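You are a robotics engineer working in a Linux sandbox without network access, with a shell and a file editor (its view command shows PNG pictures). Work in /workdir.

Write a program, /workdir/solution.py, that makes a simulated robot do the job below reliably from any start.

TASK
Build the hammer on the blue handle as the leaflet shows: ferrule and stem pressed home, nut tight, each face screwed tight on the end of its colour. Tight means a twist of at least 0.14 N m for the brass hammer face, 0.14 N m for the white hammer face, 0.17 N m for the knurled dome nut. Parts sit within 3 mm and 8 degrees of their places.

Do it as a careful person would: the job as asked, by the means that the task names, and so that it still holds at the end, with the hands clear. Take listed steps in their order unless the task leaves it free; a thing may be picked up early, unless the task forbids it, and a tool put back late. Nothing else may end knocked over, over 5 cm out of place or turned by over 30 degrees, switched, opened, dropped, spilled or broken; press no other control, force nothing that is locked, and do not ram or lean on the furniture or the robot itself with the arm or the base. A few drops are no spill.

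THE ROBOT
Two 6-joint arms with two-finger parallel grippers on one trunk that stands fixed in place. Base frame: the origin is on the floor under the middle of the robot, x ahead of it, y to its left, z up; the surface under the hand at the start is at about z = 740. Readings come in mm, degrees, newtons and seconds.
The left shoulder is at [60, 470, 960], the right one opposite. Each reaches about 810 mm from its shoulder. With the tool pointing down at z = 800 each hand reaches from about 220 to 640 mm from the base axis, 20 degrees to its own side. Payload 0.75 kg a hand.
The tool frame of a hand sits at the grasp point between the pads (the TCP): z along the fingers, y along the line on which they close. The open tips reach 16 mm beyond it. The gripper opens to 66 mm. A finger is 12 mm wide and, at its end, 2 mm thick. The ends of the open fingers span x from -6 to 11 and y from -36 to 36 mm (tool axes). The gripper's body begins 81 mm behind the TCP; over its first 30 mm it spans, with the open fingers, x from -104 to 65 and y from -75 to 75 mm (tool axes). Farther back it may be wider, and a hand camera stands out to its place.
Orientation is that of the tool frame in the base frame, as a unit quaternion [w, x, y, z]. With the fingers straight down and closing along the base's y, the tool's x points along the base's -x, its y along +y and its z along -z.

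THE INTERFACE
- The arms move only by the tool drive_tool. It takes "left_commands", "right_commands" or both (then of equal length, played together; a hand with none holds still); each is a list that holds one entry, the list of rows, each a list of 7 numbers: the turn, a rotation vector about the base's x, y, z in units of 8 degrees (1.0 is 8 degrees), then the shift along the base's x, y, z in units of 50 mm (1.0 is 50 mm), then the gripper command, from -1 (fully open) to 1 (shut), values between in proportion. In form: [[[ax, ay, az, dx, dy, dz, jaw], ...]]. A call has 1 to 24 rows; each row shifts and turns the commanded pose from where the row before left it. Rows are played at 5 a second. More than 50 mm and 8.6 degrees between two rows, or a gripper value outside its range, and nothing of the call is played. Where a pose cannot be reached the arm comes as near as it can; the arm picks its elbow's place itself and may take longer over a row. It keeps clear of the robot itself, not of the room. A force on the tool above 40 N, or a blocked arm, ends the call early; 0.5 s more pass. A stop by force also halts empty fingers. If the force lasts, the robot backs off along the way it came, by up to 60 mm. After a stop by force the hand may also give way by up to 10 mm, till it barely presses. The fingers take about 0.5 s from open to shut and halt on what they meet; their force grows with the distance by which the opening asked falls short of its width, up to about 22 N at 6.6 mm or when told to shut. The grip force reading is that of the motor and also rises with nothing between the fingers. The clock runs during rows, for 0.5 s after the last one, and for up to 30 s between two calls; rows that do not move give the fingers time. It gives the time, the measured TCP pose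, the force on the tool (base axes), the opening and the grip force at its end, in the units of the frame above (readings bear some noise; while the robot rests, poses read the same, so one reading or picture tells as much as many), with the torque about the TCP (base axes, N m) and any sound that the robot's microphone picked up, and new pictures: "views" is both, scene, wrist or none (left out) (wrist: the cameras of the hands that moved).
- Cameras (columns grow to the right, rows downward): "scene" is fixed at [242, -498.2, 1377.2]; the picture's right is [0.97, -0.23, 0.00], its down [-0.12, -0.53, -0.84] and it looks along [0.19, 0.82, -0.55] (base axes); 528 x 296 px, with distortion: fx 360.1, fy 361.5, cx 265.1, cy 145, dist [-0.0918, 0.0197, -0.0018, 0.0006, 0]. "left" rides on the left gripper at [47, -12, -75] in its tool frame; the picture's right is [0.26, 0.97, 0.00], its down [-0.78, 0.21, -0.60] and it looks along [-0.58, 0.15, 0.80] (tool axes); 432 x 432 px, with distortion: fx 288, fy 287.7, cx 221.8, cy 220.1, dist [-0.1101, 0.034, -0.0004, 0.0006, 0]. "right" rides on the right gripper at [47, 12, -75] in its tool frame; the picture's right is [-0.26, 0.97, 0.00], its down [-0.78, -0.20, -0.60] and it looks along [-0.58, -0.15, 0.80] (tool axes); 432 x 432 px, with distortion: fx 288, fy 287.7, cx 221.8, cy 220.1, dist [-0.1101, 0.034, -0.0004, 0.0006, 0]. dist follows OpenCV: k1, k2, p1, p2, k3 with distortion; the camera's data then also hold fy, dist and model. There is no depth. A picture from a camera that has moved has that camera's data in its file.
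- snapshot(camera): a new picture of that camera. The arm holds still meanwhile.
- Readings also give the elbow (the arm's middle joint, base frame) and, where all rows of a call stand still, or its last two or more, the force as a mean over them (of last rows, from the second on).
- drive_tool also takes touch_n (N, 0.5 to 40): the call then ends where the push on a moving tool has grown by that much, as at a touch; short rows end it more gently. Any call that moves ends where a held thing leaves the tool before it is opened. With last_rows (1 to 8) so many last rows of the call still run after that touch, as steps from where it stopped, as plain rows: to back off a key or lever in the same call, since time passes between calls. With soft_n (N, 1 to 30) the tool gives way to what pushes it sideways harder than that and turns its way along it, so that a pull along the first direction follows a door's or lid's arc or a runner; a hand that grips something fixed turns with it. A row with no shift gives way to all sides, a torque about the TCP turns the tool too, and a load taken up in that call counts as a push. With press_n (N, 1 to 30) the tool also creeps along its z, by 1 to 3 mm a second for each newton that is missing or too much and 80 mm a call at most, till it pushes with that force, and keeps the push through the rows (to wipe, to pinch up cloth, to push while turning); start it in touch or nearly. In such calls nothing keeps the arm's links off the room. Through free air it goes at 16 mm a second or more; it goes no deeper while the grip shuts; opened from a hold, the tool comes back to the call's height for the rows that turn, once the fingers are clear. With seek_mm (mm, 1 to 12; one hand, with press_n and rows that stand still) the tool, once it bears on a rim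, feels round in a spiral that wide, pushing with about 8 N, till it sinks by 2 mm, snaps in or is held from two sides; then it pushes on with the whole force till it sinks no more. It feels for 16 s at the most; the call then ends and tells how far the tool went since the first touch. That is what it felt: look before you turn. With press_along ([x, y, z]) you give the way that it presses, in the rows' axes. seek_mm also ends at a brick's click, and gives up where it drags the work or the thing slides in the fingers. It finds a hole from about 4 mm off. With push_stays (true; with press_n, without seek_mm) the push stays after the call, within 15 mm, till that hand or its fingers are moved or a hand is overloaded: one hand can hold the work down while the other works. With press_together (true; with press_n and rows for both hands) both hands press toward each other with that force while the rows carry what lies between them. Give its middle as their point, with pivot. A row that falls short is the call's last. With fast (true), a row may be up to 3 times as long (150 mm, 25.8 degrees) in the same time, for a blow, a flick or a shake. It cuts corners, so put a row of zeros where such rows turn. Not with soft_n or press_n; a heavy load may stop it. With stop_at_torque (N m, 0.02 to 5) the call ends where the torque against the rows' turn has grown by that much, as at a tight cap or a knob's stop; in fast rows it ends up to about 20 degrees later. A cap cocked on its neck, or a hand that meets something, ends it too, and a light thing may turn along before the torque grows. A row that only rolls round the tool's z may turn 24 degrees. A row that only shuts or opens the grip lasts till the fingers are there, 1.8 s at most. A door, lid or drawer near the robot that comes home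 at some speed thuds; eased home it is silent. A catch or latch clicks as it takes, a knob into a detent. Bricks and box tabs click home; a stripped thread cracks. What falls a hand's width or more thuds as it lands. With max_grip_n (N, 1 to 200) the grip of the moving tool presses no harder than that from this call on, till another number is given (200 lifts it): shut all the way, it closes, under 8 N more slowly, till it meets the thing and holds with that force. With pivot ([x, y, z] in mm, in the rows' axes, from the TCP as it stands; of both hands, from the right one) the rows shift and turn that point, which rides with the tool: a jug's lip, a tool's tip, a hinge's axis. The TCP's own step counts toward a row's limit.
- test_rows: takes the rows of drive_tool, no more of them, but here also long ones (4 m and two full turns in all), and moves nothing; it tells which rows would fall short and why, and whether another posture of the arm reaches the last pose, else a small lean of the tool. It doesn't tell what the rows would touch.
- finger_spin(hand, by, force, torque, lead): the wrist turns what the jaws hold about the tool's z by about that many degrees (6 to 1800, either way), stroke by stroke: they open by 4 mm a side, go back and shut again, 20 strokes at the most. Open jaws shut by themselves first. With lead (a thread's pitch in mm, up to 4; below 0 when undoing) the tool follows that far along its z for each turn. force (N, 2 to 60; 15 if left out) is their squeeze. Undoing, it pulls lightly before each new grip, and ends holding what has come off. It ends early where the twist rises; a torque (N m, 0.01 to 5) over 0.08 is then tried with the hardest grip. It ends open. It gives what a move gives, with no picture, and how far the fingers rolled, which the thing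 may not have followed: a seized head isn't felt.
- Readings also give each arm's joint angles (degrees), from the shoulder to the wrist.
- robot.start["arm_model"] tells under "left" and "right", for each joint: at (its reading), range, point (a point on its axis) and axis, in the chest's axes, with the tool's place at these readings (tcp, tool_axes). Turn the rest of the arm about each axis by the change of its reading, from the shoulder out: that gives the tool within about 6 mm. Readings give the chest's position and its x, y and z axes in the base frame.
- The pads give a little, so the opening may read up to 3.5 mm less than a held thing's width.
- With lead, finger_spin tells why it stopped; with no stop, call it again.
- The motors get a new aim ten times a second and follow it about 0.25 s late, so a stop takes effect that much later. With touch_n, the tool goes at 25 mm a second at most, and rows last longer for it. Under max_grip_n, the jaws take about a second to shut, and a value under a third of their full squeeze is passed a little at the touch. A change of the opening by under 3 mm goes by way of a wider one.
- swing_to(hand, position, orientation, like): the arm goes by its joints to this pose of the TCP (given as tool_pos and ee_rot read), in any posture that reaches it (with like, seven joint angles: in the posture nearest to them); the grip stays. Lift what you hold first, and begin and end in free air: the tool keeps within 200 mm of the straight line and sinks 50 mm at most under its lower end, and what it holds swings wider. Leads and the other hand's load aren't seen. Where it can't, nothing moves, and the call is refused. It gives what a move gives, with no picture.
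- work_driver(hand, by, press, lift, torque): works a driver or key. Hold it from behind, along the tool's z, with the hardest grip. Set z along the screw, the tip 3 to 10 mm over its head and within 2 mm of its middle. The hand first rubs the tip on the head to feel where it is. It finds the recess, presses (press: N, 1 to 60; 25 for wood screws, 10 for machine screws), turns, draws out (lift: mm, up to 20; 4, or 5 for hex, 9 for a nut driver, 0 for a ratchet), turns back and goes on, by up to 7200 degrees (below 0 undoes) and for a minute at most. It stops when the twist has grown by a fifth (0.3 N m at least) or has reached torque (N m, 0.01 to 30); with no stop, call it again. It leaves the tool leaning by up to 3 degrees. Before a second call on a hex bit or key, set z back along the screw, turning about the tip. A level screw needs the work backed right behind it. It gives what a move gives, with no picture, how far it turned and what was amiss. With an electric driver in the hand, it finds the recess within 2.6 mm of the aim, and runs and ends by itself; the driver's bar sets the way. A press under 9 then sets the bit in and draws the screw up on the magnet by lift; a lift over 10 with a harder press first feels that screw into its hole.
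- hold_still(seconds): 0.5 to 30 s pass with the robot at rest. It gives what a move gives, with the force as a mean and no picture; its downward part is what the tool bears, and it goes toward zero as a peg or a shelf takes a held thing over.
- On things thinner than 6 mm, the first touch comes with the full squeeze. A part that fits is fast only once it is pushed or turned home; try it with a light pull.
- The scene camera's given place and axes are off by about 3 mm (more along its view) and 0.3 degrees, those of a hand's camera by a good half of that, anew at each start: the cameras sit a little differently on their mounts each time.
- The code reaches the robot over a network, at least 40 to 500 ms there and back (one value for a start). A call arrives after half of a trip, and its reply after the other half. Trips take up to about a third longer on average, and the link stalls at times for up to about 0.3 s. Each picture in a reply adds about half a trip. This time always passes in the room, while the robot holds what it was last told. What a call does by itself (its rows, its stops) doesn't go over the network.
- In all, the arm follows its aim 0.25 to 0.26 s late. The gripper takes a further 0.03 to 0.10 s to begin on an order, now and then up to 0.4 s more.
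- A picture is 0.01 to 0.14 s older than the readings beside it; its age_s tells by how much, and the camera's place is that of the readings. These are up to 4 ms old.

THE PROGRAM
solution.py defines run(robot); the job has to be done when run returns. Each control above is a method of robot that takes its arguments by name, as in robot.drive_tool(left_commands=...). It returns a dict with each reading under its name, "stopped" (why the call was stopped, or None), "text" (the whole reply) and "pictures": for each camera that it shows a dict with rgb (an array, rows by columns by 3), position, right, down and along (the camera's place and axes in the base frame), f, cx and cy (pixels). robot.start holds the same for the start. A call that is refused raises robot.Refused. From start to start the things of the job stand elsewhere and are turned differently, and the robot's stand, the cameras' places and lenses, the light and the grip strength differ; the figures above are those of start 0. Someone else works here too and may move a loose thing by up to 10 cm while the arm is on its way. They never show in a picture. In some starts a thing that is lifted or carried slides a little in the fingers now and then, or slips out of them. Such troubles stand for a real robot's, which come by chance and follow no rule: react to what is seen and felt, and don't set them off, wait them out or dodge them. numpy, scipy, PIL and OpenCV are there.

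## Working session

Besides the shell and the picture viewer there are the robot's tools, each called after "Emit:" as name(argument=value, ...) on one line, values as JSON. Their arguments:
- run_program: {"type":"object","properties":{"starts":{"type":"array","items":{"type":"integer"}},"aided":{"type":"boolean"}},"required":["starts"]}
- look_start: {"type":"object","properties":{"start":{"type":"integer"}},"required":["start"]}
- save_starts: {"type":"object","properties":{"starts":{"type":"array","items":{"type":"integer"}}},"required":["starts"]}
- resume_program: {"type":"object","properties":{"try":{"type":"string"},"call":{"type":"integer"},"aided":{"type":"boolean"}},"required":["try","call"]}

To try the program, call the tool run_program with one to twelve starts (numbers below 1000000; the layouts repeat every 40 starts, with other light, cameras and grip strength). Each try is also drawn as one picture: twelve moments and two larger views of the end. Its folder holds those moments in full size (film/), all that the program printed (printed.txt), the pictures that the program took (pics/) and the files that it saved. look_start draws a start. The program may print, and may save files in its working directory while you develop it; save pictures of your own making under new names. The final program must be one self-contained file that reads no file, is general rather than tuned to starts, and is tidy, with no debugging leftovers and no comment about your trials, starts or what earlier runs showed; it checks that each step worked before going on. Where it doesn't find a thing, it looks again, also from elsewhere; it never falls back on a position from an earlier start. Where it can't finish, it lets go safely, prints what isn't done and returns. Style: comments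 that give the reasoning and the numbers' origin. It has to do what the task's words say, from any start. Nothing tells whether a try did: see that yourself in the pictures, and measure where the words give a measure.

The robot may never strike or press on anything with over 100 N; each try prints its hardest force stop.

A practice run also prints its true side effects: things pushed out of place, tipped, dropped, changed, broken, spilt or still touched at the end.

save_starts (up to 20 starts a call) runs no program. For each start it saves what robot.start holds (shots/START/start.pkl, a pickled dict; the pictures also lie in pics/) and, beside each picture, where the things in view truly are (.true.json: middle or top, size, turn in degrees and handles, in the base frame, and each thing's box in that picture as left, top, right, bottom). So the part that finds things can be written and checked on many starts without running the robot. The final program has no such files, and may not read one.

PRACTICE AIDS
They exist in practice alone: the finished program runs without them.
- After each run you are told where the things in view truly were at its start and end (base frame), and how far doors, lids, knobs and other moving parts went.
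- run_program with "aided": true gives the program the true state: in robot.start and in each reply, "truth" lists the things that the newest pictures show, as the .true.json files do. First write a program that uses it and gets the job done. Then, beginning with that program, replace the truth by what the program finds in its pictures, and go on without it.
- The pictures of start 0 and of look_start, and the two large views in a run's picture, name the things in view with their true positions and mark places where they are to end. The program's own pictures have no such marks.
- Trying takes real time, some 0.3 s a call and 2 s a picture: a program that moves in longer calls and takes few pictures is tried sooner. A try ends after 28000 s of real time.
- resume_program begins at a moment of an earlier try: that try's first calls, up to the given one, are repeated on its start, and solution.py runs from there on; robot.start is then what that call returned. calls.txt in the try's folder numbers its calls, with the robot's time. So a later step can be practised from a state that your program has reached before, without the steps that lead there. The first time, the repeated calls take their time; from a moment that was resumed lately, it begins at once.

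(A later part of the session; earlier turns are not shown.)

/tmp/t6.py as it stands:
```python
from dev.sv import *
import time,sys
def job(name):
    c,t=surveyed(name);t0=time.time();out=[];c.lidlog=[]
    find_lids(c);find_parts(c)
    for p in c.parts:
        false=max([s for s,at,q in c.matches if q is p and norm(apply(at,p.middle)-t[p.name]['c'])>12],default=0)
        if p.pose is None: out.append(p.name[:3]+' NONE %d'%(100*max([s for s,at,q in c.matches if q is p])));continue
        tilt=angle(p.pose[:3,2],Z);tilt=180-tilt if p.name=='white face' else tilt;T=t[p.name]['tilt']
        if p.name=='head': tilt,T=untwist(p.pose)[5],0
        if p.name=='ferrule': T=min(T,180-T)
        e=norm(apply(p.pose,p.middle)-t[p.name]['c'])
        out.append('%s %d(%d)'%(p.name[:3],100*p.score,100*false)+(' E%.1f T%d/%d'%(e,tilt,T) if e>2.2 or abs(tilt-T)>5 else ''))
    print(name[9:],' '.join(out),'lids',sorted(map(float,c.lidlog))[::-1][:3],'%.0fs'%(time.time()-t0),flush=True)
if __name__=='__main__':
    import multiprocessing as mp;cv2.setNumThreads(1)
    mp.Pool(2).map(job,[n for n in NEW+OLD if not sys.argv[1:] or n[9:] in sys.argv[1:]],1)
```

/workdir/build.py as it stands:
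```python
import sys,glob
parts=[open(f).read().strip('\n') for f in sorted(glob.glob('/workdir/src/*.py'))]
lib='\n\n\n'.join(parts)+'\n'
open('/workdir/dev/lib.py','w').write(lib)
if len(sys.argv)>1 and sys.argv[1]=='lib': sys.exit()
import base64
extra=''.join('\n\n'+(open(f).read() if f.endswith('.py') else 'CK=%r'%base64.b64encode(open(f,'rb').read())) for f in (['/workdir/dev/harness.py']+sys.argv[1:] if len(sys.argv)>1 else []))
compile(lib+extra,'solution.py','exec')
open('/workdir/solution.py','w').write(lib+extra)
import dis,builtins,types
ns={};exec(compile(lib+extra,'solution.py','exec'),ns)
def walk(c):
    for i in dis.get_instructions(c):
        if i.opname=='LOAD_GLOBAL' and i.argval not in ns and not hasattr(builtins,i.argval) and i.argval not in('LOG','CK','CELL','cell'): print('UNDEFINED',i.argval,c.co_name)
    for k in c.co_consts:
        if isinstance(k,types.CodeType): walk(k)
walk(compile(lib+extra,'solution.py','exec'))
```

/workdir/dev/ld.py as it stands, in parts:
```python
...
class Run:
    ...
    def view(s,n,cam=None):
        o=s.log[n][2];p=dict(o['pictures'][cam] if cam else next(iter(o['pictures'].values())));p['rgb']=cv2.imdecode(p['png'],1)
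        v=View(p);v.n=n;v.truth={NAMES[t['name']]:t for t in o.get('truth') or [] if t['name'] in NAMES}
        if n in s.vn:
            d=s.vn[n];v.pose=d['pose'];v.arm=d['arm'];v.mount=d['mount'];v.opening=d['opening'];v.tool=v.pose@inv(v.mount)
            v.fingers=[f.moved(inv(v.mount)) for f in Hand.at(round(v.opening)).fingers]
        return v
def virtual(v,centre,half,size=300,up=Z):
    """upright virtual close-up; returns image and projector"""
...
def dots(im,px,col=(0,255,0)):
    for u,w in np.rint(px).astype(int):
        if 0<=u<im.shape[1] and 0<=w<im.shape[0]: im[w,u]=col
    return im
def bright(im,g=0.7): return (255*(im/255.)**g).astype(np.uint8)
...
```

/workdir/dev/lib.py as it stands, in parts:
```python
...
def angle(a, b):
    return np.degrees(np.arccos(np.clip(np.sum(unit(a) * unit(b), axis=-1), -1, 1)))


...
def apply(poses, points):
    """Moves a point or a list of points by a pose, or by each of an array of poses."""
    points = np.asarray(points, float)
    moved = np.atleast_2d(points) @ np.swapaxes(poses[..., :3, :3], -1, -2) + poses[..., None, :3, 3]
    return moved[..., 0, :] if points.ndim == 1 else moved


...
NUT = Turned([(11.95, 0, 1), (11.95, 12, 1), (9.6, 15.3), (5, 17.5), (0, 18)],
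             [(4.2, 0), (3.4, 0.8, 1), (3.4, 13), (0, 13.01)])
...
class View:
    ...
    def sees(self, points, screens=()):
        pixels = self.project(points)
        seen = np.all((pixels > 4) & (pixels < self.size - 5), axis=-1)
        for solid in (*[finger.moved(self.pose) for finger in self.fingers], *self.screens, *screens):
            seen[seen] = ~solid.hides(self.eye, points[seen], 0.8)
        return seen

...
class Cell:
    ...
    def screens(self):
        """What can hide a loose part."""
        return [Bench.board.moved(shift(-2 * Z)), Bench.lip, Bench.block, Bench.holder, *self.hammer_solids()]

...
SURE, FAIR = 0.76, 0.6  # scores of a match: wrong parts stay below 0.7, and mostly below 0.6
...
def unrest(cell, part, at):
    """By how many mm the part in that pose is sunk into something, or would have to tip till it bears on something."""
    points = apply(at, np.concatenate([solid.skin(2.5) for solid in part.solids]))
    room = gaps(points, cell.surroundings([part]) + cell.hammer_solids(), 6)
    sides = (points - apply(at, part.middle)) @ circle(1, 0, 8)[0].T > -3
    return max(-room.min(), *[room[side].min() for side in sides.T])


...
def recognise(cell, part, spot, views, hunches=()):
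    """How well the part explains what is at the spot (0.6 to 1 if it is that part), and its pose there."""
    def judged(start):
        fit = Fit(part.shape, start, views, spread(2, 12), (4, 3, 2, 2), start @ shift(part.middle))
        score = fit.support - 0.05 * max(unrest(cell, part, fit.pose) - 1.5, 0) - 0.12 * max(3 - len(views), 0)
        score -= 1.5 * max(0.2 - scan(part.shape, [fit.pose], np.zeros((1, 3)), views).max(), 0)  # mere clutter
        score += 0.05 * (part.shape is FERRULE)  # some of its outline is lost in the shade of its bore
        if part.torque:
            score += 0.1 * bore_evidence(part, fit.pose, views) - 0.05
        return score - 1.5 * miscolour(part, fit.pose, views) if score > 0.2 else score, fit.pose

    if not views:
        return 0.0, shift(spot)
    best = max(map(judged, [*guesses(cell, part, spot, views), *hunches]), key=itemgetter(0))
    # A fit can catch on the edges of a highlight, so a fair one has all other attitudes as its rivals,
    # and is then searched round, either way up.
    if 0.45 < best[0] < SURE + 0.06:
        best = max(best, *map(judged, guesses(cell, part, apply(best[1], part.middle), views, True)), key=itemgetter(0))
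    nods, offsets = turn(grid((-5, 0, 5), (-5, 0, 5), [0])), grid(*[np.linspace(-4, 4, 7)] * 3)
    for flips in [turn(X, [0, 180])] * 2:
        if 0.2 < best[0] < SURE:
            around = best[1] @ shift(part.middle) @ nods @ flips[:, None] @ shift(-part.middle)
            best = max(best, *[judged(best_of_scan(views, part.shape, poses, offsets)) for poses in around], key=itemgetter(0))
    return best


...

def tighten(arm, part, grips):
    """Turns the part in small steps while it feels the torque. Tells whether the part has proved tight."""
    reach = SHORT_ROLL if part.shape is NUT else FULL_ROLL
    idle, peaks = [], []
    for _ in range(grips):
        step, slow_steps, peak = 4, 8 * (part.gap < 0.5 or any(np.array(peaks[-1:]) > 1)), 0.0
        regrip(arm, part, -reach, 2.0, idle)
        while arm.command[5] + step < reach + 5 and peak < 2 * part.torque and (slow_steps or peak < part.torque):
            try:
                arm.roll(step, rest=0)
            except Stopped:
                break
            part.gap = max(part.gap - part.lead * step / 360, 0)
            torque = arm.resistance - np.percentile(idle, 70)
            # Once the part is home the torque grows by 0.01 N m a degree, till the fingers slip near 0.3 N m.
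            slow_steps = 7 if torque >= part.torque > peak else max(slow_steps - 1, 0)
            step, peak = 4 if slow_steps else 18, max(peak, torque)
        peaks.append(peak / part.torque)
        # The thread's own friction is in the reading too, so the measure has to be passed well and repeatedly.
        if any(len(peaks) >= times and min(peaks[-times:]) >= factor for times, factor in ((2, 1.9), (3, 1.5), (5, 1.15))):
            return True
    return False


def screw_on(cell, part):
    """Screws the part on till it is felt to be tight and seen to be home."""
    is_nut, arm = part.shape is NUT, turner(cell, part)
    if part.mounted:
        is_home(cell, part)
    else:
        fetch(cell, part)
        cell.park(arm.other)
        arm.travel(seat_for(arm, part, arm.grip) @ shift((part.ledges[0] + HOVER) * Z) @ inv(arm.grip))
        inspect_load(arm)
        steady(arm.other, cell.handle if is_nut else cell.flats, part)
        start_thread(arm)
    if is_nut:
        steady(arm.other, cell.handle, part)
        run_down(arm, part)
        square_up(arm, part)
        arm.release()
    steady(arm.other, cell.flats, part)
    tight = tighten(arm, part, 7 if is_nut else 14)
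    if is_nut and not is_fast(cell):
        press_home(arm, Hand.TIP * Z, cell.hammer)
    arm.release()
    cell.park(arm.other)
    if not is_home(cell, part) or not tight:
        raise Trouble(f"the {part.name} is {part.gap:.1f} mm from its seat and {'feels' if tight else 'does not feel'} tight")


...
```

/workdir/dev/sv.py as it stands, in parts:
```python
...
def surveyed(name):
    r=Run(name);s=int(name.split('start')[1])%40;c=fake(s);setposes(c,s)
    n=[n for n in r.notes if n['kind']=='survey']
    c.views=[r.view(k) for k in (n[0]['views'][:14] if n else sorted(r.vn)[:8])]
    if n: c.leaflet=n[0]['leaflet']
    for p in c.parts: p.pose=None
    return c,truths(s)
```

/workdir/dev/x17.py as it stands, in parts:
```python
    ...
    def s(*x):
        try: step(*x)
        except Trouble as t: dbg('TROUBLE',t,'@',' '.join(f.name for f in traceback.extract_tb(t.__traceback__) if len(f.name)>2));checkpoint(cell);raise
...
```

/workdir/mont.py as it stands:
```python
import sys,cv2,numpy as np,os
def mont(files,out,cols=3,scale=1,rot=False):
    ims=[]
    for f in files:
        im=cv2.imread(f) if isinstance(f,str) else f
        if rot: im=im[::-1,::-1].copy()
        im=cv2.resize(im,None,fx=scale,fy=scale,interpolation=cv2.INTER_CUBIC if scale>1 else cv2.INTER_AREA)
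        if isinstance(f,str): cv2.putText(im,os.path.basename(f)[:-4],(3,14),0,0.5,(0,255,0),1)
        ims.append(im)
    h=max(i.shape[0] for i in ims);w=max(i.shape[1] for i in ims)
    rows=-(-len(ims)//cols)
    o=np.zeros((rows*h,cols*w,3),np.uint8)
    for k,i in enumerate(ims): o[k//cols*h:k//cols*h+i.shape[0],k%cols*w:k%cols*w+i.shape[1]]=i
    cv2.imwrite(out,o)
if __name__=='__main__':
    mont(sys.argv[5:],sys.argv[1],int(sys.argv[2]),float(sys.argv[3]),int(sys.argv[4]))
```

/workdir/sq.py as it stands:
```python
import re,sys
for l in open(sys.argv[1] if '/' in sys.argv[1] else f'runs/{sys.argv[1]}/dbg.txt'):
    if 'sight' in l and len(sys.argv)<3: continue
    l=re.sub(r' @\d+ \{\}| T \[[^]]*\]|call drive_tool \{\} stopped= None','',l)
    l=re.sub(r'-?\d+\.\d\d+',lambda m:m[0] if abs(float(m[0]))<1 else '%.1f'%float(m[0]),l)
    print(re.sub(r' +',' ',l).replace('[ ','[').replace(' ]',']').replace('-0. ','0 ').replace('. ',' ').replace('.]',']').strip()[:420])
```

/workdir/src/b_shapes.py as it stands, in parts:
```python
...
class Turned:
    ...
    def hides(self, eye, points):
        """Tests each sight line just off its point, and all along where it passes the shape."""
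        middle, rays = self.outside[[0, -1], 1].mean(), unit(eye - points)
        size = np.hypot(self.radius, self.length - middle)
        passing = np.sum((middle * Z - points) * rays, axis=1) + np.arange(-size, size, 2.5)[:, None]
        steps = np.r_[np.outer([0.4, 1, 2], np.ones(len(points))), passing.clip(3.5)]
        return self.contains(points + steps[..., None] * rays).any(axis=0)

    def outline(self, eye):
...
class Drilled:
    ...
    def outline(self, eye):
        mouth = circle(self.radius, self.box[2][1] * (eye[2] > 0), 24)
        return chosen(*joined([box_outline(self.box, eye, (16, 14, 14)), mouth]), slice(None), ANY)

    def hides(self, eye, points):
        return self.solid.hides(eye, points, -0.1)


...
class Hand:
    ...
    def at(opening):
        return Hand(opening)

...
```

```bash
cd /workdir && cat src/c_vision.py && cat dev/harness.py && cat show.sh && cat dev/t6.py
```

```text
# -------------------------------------------------------------------------------------- vision

class View:
    """One picture, the pose of its camera, and the solids that may stand in the way."""

    def __init__(self, picture):
        self.rgb = np.asarray(picture["rgb"])
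        self.focal = np.array([picture["f"], picture.get("fy", picture["f"])])
        self.centre = np.array([picture["cx"], picture["cy"]])
        self.distortion = np.array(picture.get("dist", np.zeros(5)), float)
        self.pose = frame(picture["position"], picture["along"], picture["right"])
        self.size = np.array(self.rgb.shape[1::-1])
        self.screens, self.fingers = [], []  # the fingers are kept in the camera's own frame

    @property
    def eye(self):
        return self.pose[:3, 3]

    def pixels(self, local):
        """Pixels of points in the camera's frame; far outside the picture for those behind it."""
        x, y = np.moveaxis(local[..., :2] / np.maximum(local[..., 2:], 1e-3), -1, 0).clip(-3, 3)
        k1, k2, p1, p2, k3 = self.distortion
        r2 = np.minimum(x * x + y * y, 1.6)
        gain = 1 + r2 * (k1 + r2 * (k2 + r2 * k3))
        return self.centre + self.focal * np.stack([x * gain + 2 * p1 * x * y + p2 * (r2 + 2 * x * x),
                                                    y * gain + 2 * p2 * x * y + p1 * (r2 + 2 * y * y)], axis=-1)

    def project(self, points):
        return self.pixels((points - self.eye) @ self.pose[:3, :3])

    def rays(self, pixels):
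        matrix = np.r_[np.c_[np.diag(self.focal), self.centre], [Z]]
        flat = cv2.undistortPoints(pixels.reshape(-1, 1, 2).astype(float), matrix, self.distortion)[:, 0]
        return unit(np.c_[flat, np.ones(len(flat))] @ self.pose[:3, :3].T).reshape(pixels.shape[:-1] + (3,))

    def sees(self, points, screens=()):
        pixels = self.project(points)
        seen = np.all((pixels > 4) & (pixels < self.size - 5), axis=-1)
        for solid in (*[finger.moved(self.pose) for finger in self.fingers], *self.screens, *screens):
            seen[seen] = ~solid.hides(self.eye, points[seen], 0.8)
        return seen

    def normals(self, points, directions):
        along = unit(self.project(points + 0.1 * directions) - self.project(points))
        return np.stack([-along[..., 1], along[..., 0]], axis=-1)

    @cached_property
    def light(self):
        """The picture with its gamma undone: only there does blur leave an edge in its place."""
        return ((self.rgb / 255.0) ** 2.2).astype(np.float32)

    @cached_property
    def channels(self):
        """Log brightness and log colour ratios, whose steps do not depend on light or colour cast."""
        red, green, blue = np.moveaxis(np.log(cv2.GaussianBlur(self.rgb.astype(np.float32), (0, 0), 0.7) + 12), 2, 0)
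        return {BRIGHTER: (red + green) / 2, BLUER: 2 * (blue - red),
                GREENER: 3 * green - 1.5 * (red + blue), REDDER: red - blue}

    @cached_property
    def contours(self):
        """Each pixel's edge as a vector up to 1 long, at twice the angle of its normal, so that signs drop out."""
        root = cv2.GaussianBlur(np.sqrt(self.light), (0, 0), 0.8)
        across, down = cv2.Sobel(root, -1, 1, 0) / 8, cv2.Sobel(root, -1, 0, 1) / 8
        doubled = np.dstack([(across ** 2 - down ** 2).sum(axis=2), 2 * (across * down).sum(axis=2)])
        size = norm(doubled, axis=2)
        # Set against grain and against its strongest neighbour, so a strong edge is no wider than a weak one.
        return doubled / (cv2.dilate(size, np.ones((3, 3))) + 0.015 ** 2)[..., None]

    def edges(self, pixels, normals, channels, reach):
        """How far along each normal the best edge within reach lies, and its strength (0 to 1)."""
        offset, strength = np.zeros(len(pixels)), np.zeros(len(pixels))
        for channel in np.unique(channels):
            these = channels == channel
            at, normal, span, rough, sure = pixels[these], normals[these], reach, 0.0, 1.0
            if channel != ANY:
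                step = profile_steps(self.channels[channel], at, normal, reach)[0][..., 0]
                rough, sure = best_peak(step, step / 0.1, reach)
                at, span = at + normal * rough[:, None], 2
            step, level = profile_steps(self.light, at, normal, span)
            step = norm(step, axis=2)
            # Grain grows with the root of the light; 0.08 is some five times what it gives.
            fine, clear = best_peak(step, step / (np.sqrt(level.mean(axis=2)) + 0.05) / 0.08, span)
            offset[these], strength[these] = rough + fine, np.sqrt(sure * clear) if channel != ANY else clear
        return offset, strength


def sample(image, pixels):
    """The picture's values at a two-dimensional array of pixels."""
    pixels = pixels.astype(np.float32)
    values = cv2.remap(image, pixels[..., 0], pixels[..., 1], cv2.INTER_LINEAR, borderMode=cv2.BORDER_REPLICATE)
    return np.atleast_3d(values)


def profile_steps(image, pixels, normals, reach):
    """The change per pixel and the level along each normal, at half pixels, over 3 pixels' width."""
    line_pixels = pixels[:, None] + np.arange(-reach - 1, reach + 1.1, 0.5)[:, None] * normals[:, None]
    aside = np.stack([-normals[:, 1], normals[:, 0]], axis=1)[:, None]
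    profile = sum(sample(image, line_pixels + k * aside) for k in (-1, 0, 1)) / 3
    return profile[:, 2:] - profile[:, :-2], profile[:, 1:-1]


def best_peak(step, strength, reach):
    places = np.arange(-reach, reach + 0.1, 0.5)
    before, here, after = step[:, :-2], step[:, 1:-1], step[:, 2:]
    strength = np.where((here >= before) & (here > after), strength[:, 1:-1].clip(0, 2), 0)
    pick = np.arange(len(step)), (strength * np.exp(-(places / reach) ** 2)).argmax(axis=1)
    bend = np.minimum(before[pick] - 2 * here[pick] + after[pick], -1e-9)
    return places[pick[1]] + (0.25 * (before[pick] - after[pick]) / bend).clip(-1, 1), strength[pick].clip(0, 1)


class Fit:
    """Moves a shape till its outline lies on the edges in the views.

    The move is a twist about the pivot, whose covariance is known beforehand. After the fit,
    pose is the shape's, move the twist, information what the pictures alone say about it,
    count the number of outline points in sight, and support the share of them on an edge.
    """
    NOISE = 0.5  # px; twice the scatter of single edge points, as neighbours share their errors

    def __init__(self, shape, start, views, covariance, reaches, pivot=None, screens=(), first=None):
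        pivot = start if pivot is None else pivot
        prior = inv(covariance)
        self.pose = start if first is None else first
        self.move = untwist(inv(pivot) @ self.pose @ inv(start) @ pivot)
        for reach in reaches:
            moved_pivot = pivot @ shift(self.move[:3])
            slopes, offsets, strengths = joined([self.measure(shape, v, moved_pivot, reach, screens) for v in views])
            step, scale = np.zeros(6), max(reach / 4, 0.5)
            for _ in range(4):
                miss = offsets - slopes @ step
                weights = strengths / (1 + (miss / scale) ** 2) / max(self.NOISE, scale) ** 2
                self.information = slopes.T @ (slopes * weights[:, None])
                step = np.linalg.solve(self.information + prior, slopes.T @ (weights * offsets) - prior @ self.move)
            self.move = np.r_[self.move[:3] + step[:3], untwist(turn(step[3:]) @ turn(self.move[3:]))[3:]]
            self.pose = pivot @ twist(self.move) @ inv(pivot) @ start
        self.count = len(offsets)
        self.support = np.sum(strengths * np.exp(-(offsets - slopes @ step) ** 2 / 2)) / max(self.count, 1)
        self.covariance = inv(self.information + prior)

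    def measure(self, shape, view, pivot, reach, screens):
        """For each outline point in sight: its pixel shift per unit of twist, and the edge near it."""
        points, directions, channels = shape.outline(apply(inv(self.pose), view.eye))
        points, directions = apply(self.pose, points), directions @ self.pose[:3, :3].T
        seen = view.sees(points, screens)
        if not seen.any():
            return np.zeros((0, 6)), np.zeros(0), np.zeros(0)
        points = points[seen]
        pixels, normals = view.project(points), view.normals(points, directions[seen])
        nudged = apply(pivot @ NUDGES @ inv(pivot), points)
        slopes = np.sum((view.project(nudged) - pixels) * normals, axis=2).T / NUDGE
        return (slopes, *view.edges(pixels, normals, channels[seen], reach))


NUDGE = 0.01
NUDGES = twist(NUDGE * np.eye(6))


def scan(shape, poses, offsets, views, blur=1.0):
    """For each pose, shifted by each offset: how well the shape's outline lies along contours (up to 1)."""
    scores, counts = np.zeros((len(poses), len(offsets))), np.full((len(poses), 1), 10.0)
    for view in views:
        contours = cv2.GaussianBlur(view.contours, (0, 0), blur)
        for k, start in enumerate(poses):
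            points, directions, _ = shape.outline(apply(inv(start), view.eye))
            points, directions = apply(start, points), directions @ start[:3, :3].T
            seen = view.sees(points)
            if seen.any():
                u, v = view.normals(points[seen], directions[seen]).T
                found = sample(contours, view.project(points[seen] + offsets[:, None]))
                scores[k] += found[..., 0] @ (u * u - v * v) + found[..., 1] @ (2 * u * v)
                counts[k] += seen.sum()
    return scores / counts


def peaks(scores, poses, offsets, count):
    """The best poses of a scan that differ from one another by 3 mm or 12 degrees."""
    found = []
    for flat in np.argsort(-scores, axis=None)[:400]:
        candidate = shift(offsets[flat % len(offsets)]) @ poses[flat // len(offsets)]
        if all(norm((candidate - other)[:3] * (10, 10, 10, 1)) > 3 for other in found):
            found.append(candidate)
            if len(found) == count:
                break
    return found


def search_near(shape, start, views, covariance, pivot=None):
    """A fit that first scans round the start, twice as far as the covariance suggests."""
    offsets = grid(*[np.linspace(-2, 2, 1 + 2 * int(2 * d)) * d * (d >= 0.5) for d in np.sqrt(np.diag(covariance)[:3])])
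    offsets = offsets @ (start if pivot is None else pivot)[:3, :3].T
    starts = [start, *peaks(scan(shape, [start], offsets, views), [start], offsets, 3)]
    return max((Fit(shape, start, views, covariance, (4, 3, 2, 2), pivot, first=first) for first in starts),
               key=lambda fit: fit.support)


def spread(mm, degrees):
    """The covariance of a pose that may be that far off; each is one number or three."""
    return np.diag(np.r_[np.broadcast_to(mm, 3), np.broadcast_to(degrees, 3)] ** 2.0)


def best_camera(view, cameras, blur):
    """Of many poses of the camera, the one from which the bench's outline best matches the picture."""
    slopes = np.zeros((len(view.channels) + 1, *(view.size[::-1] + 2), 2), np.float32)
    for channel, image in view.channels.items():
        slope = np.dstack([cv2.Sobel(image, -1, 1, 0), cv2.Sobel(image, -1, 0, 1)]) / 8
        size = norm(slope, axis=2, keepdims=True)
        slopes[channel, 1:-1, 1:-1] = cv2.GaussianBlur(slope * size / (size ** 2 + 0.01), (0, 0), blur)
    points, directions, channels = Bench.outline(cameras[:, :3, 3].mean(axis=0))
    scores = []
    for some in np.array_split(inv(cameras), len(cameras) // 1000 + 1):
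        pixels = view.pixels(apply(some, points))
        along = unit(view.pixels(apply(some, points + directions)) - pixels)
        u, v = np.moveaxis(np.clip(np.rint(pixels).astype(int) + 1, 0, view.size + 1), -1, 0)
        slope = slopes[channels, v, u]
        scores.append(np.sum(slope[..., 1] * along[..., 0] - slope[..., 0] * along[..., 1], axis=1))
    return cameras[np.concatenate(scores).argmax()]


def find_bench(view, table_height):
    """The bench's pose in the frame of the view's camera pose, with the fit that proves it."""
    middle, camera = np.array([450.0, 0.0, 0.0]), view.pose
    # First all that the arms can reach, then the neighbourhood of the best match.
    for span, step, blur in (((250, 350, 30), (12, 12, 5), 3), ((12, 12, 5), (3, 3, 1), 1.5)):
        places = middle + grid(*[np.arange(-a, a + 1, b) for a, b in zip(span, step)])
        benches = shift(places * (1, 1, 0) + Z * (table_height - TABLE_Z)) @ turn(Z, places[:, 2])
        bench = camera @ inv(best_camera(view, inv(benches) @ camera, blur))
        middle = untwist(bench)[[0, 1, 5]]
    return Fit(Bench, bench, [view], spread((10, 10, 3), (0.3, 0.3, 2)), (4, 3, 2))
import pickle, time, traceback, zlib
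np.set_printoptions(precision=2,suppress=True,linewidth=220)
NAMES={'hammer ferrule':'ferrule','steel hammer stem':'stem','copper neck sleeve':'sleeve','black hammer head':'head','knurled dome nut':'nut','brass hammer face':'brass face','white hammer face':'white face','drilled hammer handle':'handle','steel holding block':'block'}
def extra(o):
    return ' | '.join(l for l in o['text'].split('\n') if l and not l.startswith(('left_','right_','chest','time_s','left joints','right joints','stops so far')))
class Log:
    def __init__(s,robot):
        s.r=robot;s.start=robot.start;s.Refused=robot.Refused;s.log=[('start',{},robot.start)];s.truth={};s.notes=[];s.see(robot.start);s.f=open('dbg.txt','w');s.t0=time.time()
    def see(s,o):
        for t in o.get('truth') or []:
            if t['name'] in NAMES: s.truth[NAMES[t['name']]]=dict(t,n=len(s.log)-1)
            if t['name']=='hammer parts board': s.H=np.array(t['centre'])+(10,0,-7)
    def __getattr__(s,n):
        def f(**k):
            o=getattr(s.r,n)(**k);s.log.append((n,k,{**o,'pictures':{c:{**{a:b for a,b in p.items() if a!='rgb'},'png':cv2.imencode('.png',np.asarray(p['rgb']))[1]} for c,p in (o.get('pictures') or {}).items()}}));s.see(o)
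            e=extra(o)
            if e and n!='snapshot': dbg('   call',n,{a:b for a,b in k.items() if not isinstance(b,list)},'stopped=',o.get('stopped'),e)
            return o
        return f
    def save(s):
        for n,k,o in s.log:
            for p in (o.get('pictures') or {}).values():
                if 'rgb' in p: p['png']=cv2.imencode('.png',np.asarray(p.pop('rgb')))[1]
        pickle.dump((s.log,s.notes),open('log.pkl','wb'))
def dbg(*a):
    print(f'[{len(LOG.log)-1}]',*a,file=LOG.f,flush=True)
def note(kind,**k): LOG.notes.append(dict(k,kind=kind,n=len(LOG.log)-1))
_snap=Arm.snapshot
def snap(self):
    v=_snap(self);v.n=len(LOG.log)-1;note('view',arm=self.name,pose=v.pose,mount=self.mount,opening=self.opening,of=v.n);return v
Arm.snapshot=snap
_sight=Arm.sight_bench
def sight(self,view):
    before=self.calibration.tool(view.joints);n0=len(self.calibration.sightings)
    fit=_sight(self,view)
    dbg('   sight',self.name,view.n,'n',fit.count,'sup %.2f'%fit.support,'used',len(self.calibration.sightings)-n0,'chg',untwist(inv(before)@self.calibration.tool(view.joints)))
    for v in self.views: note('view',arm=self.name,pose=v.pose,mount=self.mount,of=v.n)
    return fit
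Arm.sight_bench=sight
def truth(name):
    t=LOG.truth[name];H=np.array(LOG.H)
    return t['centre']-H
def tr(name):
    if name not in LOG.truth: return ''
    t=LOG.truth[name];return f"TRUTH {name} {truth(name)} tilt {t['tilt']} yaw {t['yaw']}"+('' if t['n']==len(LOG.log)-1 else ' OLD')
_sl=Arm.sight_load
def sl(a):
    note('load',name=a.held.name,grip=a.grip.copy());f=_sl(a);dbg('inhand',a.name,'at',apply(a.grip,a.held.hold),'pitch %.1f'%pitch_of(a.grip),'w',a.opening,f.count,round(f.support,2),'centre',apply(f.pose,Z*a.held.shape.length/2),'tilt %.1f'%angle(f.pose[:3,2],Z),tr(a.held.name));note('fit',name=a.held.name,pose=f.pose,views=[a.views[-1].n]);return f
Arm.sight_load=sl
_sh=sight_hammer
def sight_hammer(a,*r):
    v=_sh(a,*r);f=v.fit;dbg('hammer',a.name[0],f.count,round(f.support,2),untwist(f.pose)[3:],apply(f.pose,203.7*Z),tr('head')[:32]);note('hammer',pose=f.pose,of=v.n,members=[(p.name,p.gap) for p in a.cell.parts if p.mounted]);return v
def tgap(p): return norm(truth(p.name)-truth('head'))-(33 if 'face' in p.name else 22) if p.name in LOG.truth and 'head' in LOG.truth else -1
_rg=regrip
def regrip(a,p,*r):
    _rg(a,p,*r);dbg('regrip',p.name,'gap %.1f true %.1f'%(p.gap,tgap(p)),'tips',a.place(np.array([r[1],0,16.1]),a.cell.hammer@p.seat)[0],'lean %.1f'%angle(-a.tool[:3,2],(a.cell.hammer@p.seat)[:3,2]),'w',a.opening,a.other.opening,'J6',r[0])
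def wrap(name,show=lambda r:''):
    f=globals()[name]
    def g(*a,**k):
        dbg('>',name,*[x.name for x in a if hasattr(x,'name')],'t %.0f'%next(o['time_s'] for _,_,o in LOG.log[::-1] if 'time_s' in o));r=f(*a,**k)
        if show(r): dbg('<',name,show(r))
        return r
    globals()[name]=g
for n_ in ('take','steady','start_thread','first_turn','run_down','square_up','tighten','put_down','hand_over','bring','pass_ledge','press_home'): wrap(n_)
wrap('plan_grasp',lambda g:f'{g.cost:.1f} {g.arm.name} pitch {pitch_of(g.grip):.0f} open {g.opening:.0f}' if g.arm else 'none')
def checkpoint(cell):
    d=dict(cell={k:v for k,v in cell.__dict__.items() if isinstance(v,np.ndarray)},parts=[(p.pose,p.mounted,{k:getattr(p,k) for k in ('gap','done','seen') if hasattr(p,k)}) for p in cell.parts],sounds=cell.sounds,lids=[s.corners for s in cell.lids],truth=LOG.truth,H=getattr(LOG,'H',None),arms=[{**{k:v for k,v in a.__dict__.items() if k not in('cell','calibration','views','held')},'cal':a.calibration.__dict__,'held':'flats' if a.held is cell.flats else a.held.name if a.held else None} for a in cell.arms])
    n=len(LOG.log)-1;pickle.dump(d,open(f'ck{n}.pkl','wb'));dbg('checkpoint',n)
def restore(robot):
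    global cell
    import base64;d=pickle.loads(base64.b64decode(CK));cell=object.__new__(Cell);cell.__dict__.update(d['cell'],robot=robot,reply=robot.start,parts=make_parts(),arms=[],sounds=d.get("sounds",["snap"]*2),lids=[Solid(c) for c in d.get("lids",[])],views=[],random=np.random.default_rng(0))
    if 'handle' in d['cell']: cell.hammer=cell.handle
    cell.handle,cell.flats=make_holds()
    LOG.truth={**{k:dict(t,n=-1) for k,t in d['truth'].items()},**LOG.truth};LOG.H=d['H']
    for p,P in zip(cell.parts,d['parts']): p.pose,p.mounted=P[:2];p.__dict__.update(*P[2:])
    for s in d['arms']:
        a=object.__new__(Arm);a.__dict__.update(s);a.cell=cell;a.calibration=object.__new__(Calibration);a.calibration.__dict__.update(s['cal']);a.views=deque(maxlen=12);a.held={**{p.name:p for p in cell.parts},'handle':cell.handle,'flats':cell.flats}.get(s['held']);cell.arms.append(a)
    return cell
_run=globals().get('run')
def run(robot):
    global LOG
    LOG=Log(robot)
    try: globals().get('main',_run)(LOG)
    except Exception: dbg(traceback.format_exc());print(traceback.format_exc().splitlines()[-1])
    finally:
        print('calls',len(LOG.log),'real %.0f cpu %.0f rss %d'%(time.time()-LOG.t0,time.process_time(),__import__('resource').getrusage(0).ru_maxrss/1000));LOG.save()
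# usage: show.sh RUN|PREFIX [first-call] [width] [last-call]
if [ -d runs/$1 ]; then L=runs/$1; else L=$(ls -d runs/$1*); fi
for r in $L; do echo "== $r"; python3 sq.py $r/dbg.txt | grep -v '> plan_grasp\|^~\|^File\|^try\| sight ' | awk -v n=${2:-0} -v m=${4:-99999} '{if (match($0,/^\[[0-9]+\]/)) k=substr($0,2,RLENGTH-2)+0; if (k>=n && k<=m) print}' | cut -c1-${3:-170}; done
import sys; sys.path.insert(0,'/workdir/dev')
from dev.sv import *
import time,lib
R=lib.recognise
lib.look_closely=lambda *a:None
def job(name):
    c,t=surveyed(name);t0=time.time();out=[];M=[]
    def rec(cell,p,spot,views,h=()):
        s,at=R(cell,p,spot,views,h)
        if s>.4 and not h:
            n=sum(v.sees(apply(at,p.shape.outline(apply(inv(at),v.eye))[0])).sum() for v in views)
            M.append((name,p.name,s,scan(p.shape,[at],np.zeros((1,3)),views).max(),n/len(views),len(views),norm(apply(at,p.middle)-t[p.name]['c'])))
        return s,at
    lib.recognise=rec
    find_lids(c);find_parts(c)
    for p in c.parts:
        if p.pose is None: out.append(p.name[:3]+' NONE');continue
        tilt=angle(p.pose[:3,2],Z);tilt=180-tilt if p.name=='white face' else tilt;T=t[p.name]['tilt']
        if p.name=='head': tilt,T=untwist(p.pose)[5],0
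        if p.name=='ferrule': T=min(T,180-T)
        e=norm(apply(p.pose,p.middle)-t[p.name]['c']);s=max([m[2] for m in M if m[1]==p.name and m[6]<6],default=0)
        if e>2.2 or abs(tilt-T)>5 or s<lib.SURE: out.append('%s %.2f E%.1f T%d/%d'%(p.name[:3],s,e,tilt,T))
    print(name[:3],name[9:],' '.join(out),'%.0fs'%(time.time()-t0),flush=True);return M
if __name__=='__main__':
    import multiprocessing as mp;cv2.setNumThreads(1)
    M=sum(mp.Pool(2).map(job,sys.argv[1:] or NEW+['049_start%d'%k for k in (3,21,36,18)],1),[]);pickle.dump(M,open('/tmp/M.pkl','wb'))
```

```bash
cd /workdir && cat dev/sv.py && cat dev/ld.py | head -60 && grep -n "match" runs/051_start36/dbg.txt | head -20
```

```text
from dev.fake import *
NEW=['045_start18']+['046_start%d'%k for k in (1,8,10,15,16,25,28,29,36,39,24,34)]
OLD='012_start0 012_start19 012_start27 019_start21 027_start6 030_start13 026_start17 041_start23 043_start35 043_start37 043_start38 020_start61'.split()
def surveyed(name):
    r=Run(name);s=int(name.split('start')[1])%40;c=fake(s);setposes(c,s)
    n=[n for n in r.notes if n['kind']=='survey']
    c.views=[r.view(k) for k in (n[0]['views'][:14] if n else sorted(r.vn)[:8])]
    if n: c.leaflet=n[0]['leaflet']
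    for p in c.parts: p.pose=None
    return c,truths(s)
import sys; sys.path.insert(0,'/workdir/dev')
from lib import *
import pickle,glob
from mont import mont
np.set_printoptions(precision=2,suppress=True,linewidth=220)
NAMES={'hammer ferrule':'ferrule','steel hammer stem':'stem','copper neck sleeve':'sleeve','black hammer head':'head','knurled dome nut':'nut','brass hammer face':'brass face','white hammer face':'white face','drilled hammer handle':'handle','steel holding block':'block'}
class Run:
    def __init__(s,name):
        s.name=name;s.log,s.notes=pickle.load(open(f'/workdir/runs/{name}/log.pkl','rb'))
        s.vn={}
        for n in s.notes:
            if n['kind']=='view': s.vn[n['of']]={**s.vn.get(n['of'],{}),**n}
    def view(s,n,cam=None):
        o=s.log[n][2];p=dict(o['pictures'][cam] if cam else next(iter(o['pictures'].values())));p['rgb']=cv2.imdecode(p['png'],1)
        v=View(p);v.n=n;v.truth={NAMES[t['name']]:t for t in o.get('truth') or [] if t['name'] in NAMES}
        if n in s.vn:
            d=s.vn[n];v.pose=d['pose'];v.arm=d['arm'];v.mount=d['mount'];v.opening=d['opening'];v.tool=v.pose@inv(v.mount)
            v.fingers=[f.moved(inv(v.mount)) for f in Hand.at(round(v.opening)).fingers]
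        return v
def virtual(v,centre,half,size=300,up=Z):
    """upright virtual close-up; returns image and projector"""
    F=frame(v.eye,centre-v.eye,np.cross(centre-v.eye,up)+1e-6);d=norm(centre-v.eye)
    g=(np.arange(size)+.5)/size*2*half-half;xx,yy=np.meshgrid(g,g)
    px=v.project(apply(F,np.stack([xx,yy,0*xx+d],-1).reshape(-1,3))).reshape(size,size,2).astype(np.float32)
    im=cv2.remap(v.rgb,px[...,0],px[...,1],cv2.INTER_CUBIC)[...,::-1].copy()
    def pr(P):
        c=apply(inv(F),P);return (c[...,:2]/c[...,2:]*d+half)/(2*half)*size-.5
    return im,pr
def dots(im,px,col=(0,255,0)):
    for u,w in np.rint(px).astype(int):
        if 0<=u<im.shape[1] and 0<=w<im.shape[0]: im[w,u]=col
    return im
def bright(im,g=0.7): return (255*(im/255.)**g).astype(np.uint8)
def label(im,t):
    cv2.putText(im,str(t),(2,12),0,0.4,(0,255,255),1);return im
15:[39] match  white face 0.95 [  -4. -294.   10.] 6 e 0.8 t 1/0
16:[39] match  brass face 0.79 [  78. -262.   -3.] 6 e 1.3 t 5/5
17:[39] match  sleeve 0.86 [ -91. -146.   17.] 6 e 0.5 t 0/0
18:[39] match  ferrule 0.70 [ -3. 127.   6.] 6 e 0.6 t 0/0
19:[39] match  head 0.84 [  42. -135.   22.] 6 e 0.6 t 0/90
20:[39] match  stem 0.69 [ 10. 225.  52.] 5 e 1.2 t 0/0
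25:[46] match NEAR ferrule 0.69 [ -3. 127.   6.] 5 e 0.3 t 0/0
30:[53] match NEAR stem 0.74 [ 10. 225.  53.] 5 e 1.1 t 0/0
35:[60] match NEAR nut 0.60 [-146.  -57.    1.] 5 e 2.8 t 45/34
```

```bash
cd /workdir && python3 build.py lib && rm -f v/* && cat > dev/t7.py <<'E'
import sys; sys.path.insert(0,'/workdir/dev')
from dev.sv import *
import time
name=sys.argv[1];pn=sys.argv[2]
c,t=surveyed(name);r=Run(name)
p=[p for p in c.parts if p.name==pn][0]
print(t[pn])
ims=[]
for n in [n for n in r.notes if n['kind']=='near' and n['name']==pn]:
    vs=[r.view(k) for k in n['views']]
    for v in vs: v.screens=[s for s in c.screens() if s.hides(v.eye,n['spot'],70)]
    t0=time.time();s,at=recognise(c,p,n['spot'],vs,[n['pose']])
    print(s,apply(at,p.middle),angle(at[:3,2],Z),at[:3,2],'old',n['pose'][:3,2],time.time()-t0,unrest(c,p,at))
    for A in (None,at):
      for v in vs:
        im,pr=virtual(v,apply(at,p.middle),25,300);im=bright(im)
        if A is not None:
            P=apply(A,p.shape.outline(apply(inv(A),v.eye))[0]);dots(im,pr(P[v.sees(P)]))
        ims.append(im)
    k=len(vs)
cv2.imwrite('v/a.png',np.vstack([np.hstack(ims[i:i+k]) for i in range(0,len(ims),k)]))
E
python3 dev/t7.py 051_start36 nut; grep -n "NUT" src/b_shapes.py; sed -n 1,200p src/b_shapes.py | grep -n "class \|def " 
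```

```text
{'name': 'knurled dome nut', 'centre': [287.0, 46.0, 756.0], 'size': [24.0, 24.0, 18.0], 'yaw': 162.0, 'tilt': 34, 'foot_top_z': [740.0, 772.0], 'box': [255, 179, 261, 184], 'c': array([-148.,  -59.,    2.])}
0.6572671998518526 [-148.58  -59.01    1.93] 35.916328687015216 [-0.59  0.03  0.81] old [0.36 0.61 0.7 ] 13.67678952217102 0.4207390223213281
159:NUT = Turned([(11.95, 0, 1), (11.95, 12, 1), (9.6, 15.3), (5, 17.5), (0, 18)],
18:def line(a, b, count, trim=0.0):
24:def circle(radius, z, count):
30:def box_outline(box, eye, counts):
44:def joined(pieces):
48:def chosen(points, directions, keep, channel):
52:class Turned:
58:    def __init__(self, outside, bore=(), channel=ANY):
75:    def radius_at(self, heights):
78:    def contains(self, points):
83:    def hides(self, eye, points):
91:    def outline(self, eye):
92:        def swept(flat, around):
117:class Drilled:
120:    def __init__(self, box, radius):
123:    def outline(self, eye):
127:    def hides(self, eye, points):
131:class Group:
134:    def __init__(self, members, radius=None, length=None):
137:    def outline(self, eye):
145:    def hides(self, eye, points):
173:class Bench:
189:    def outline(cls, eye):
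190:        def clear(points, *solids):
```

View /workdir/v/a.png

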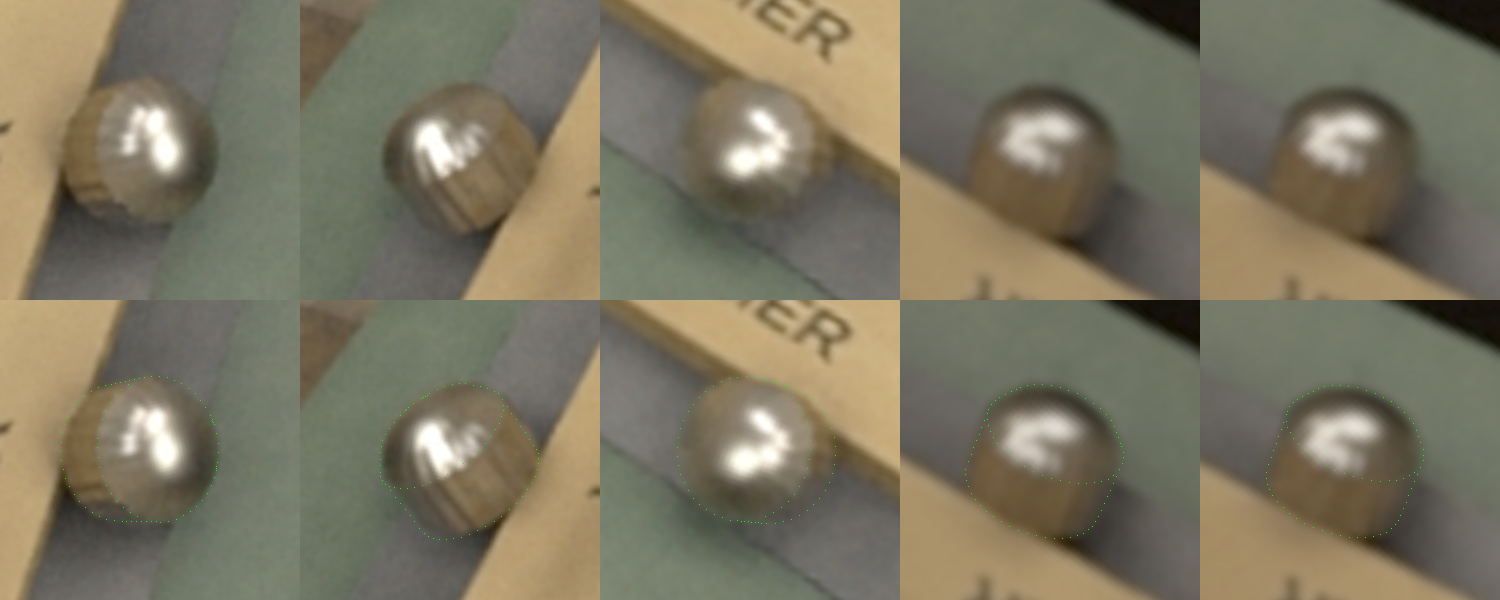

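```bash
cd /workdir && python3 - <<'E'
from dev.ed import sub
sub('h','''    # A fit can catch on the edges of a highlight, so a fair one has all other attitudes as its rivals,
    # and is then searched round, either way up.
    if 0.45 < best[0] < SURE + 0.06:
''','''    # A fit can catch on the edges of a highlight, above all on the nut's dome. So a fair one has all
    # other attitudes as its rivals, and is then searched round, either way up.
    if (hunches or part.shape is NUT) and 0.45 < best[0] < SURE + 0.06:
''')
sub('k','tighten(arm, part, 7 if is_nut else 14)','tighten(arm, part)')
sub('k','def tighten(arm, part, grips):','def tighten(arm, part):')
sub('k','for _ in range(grips):','for _ in range(14):')
sub('l','tries=9','tries=12')
E
python3 build.py dev/x17.py
```

```text
(no output)
```

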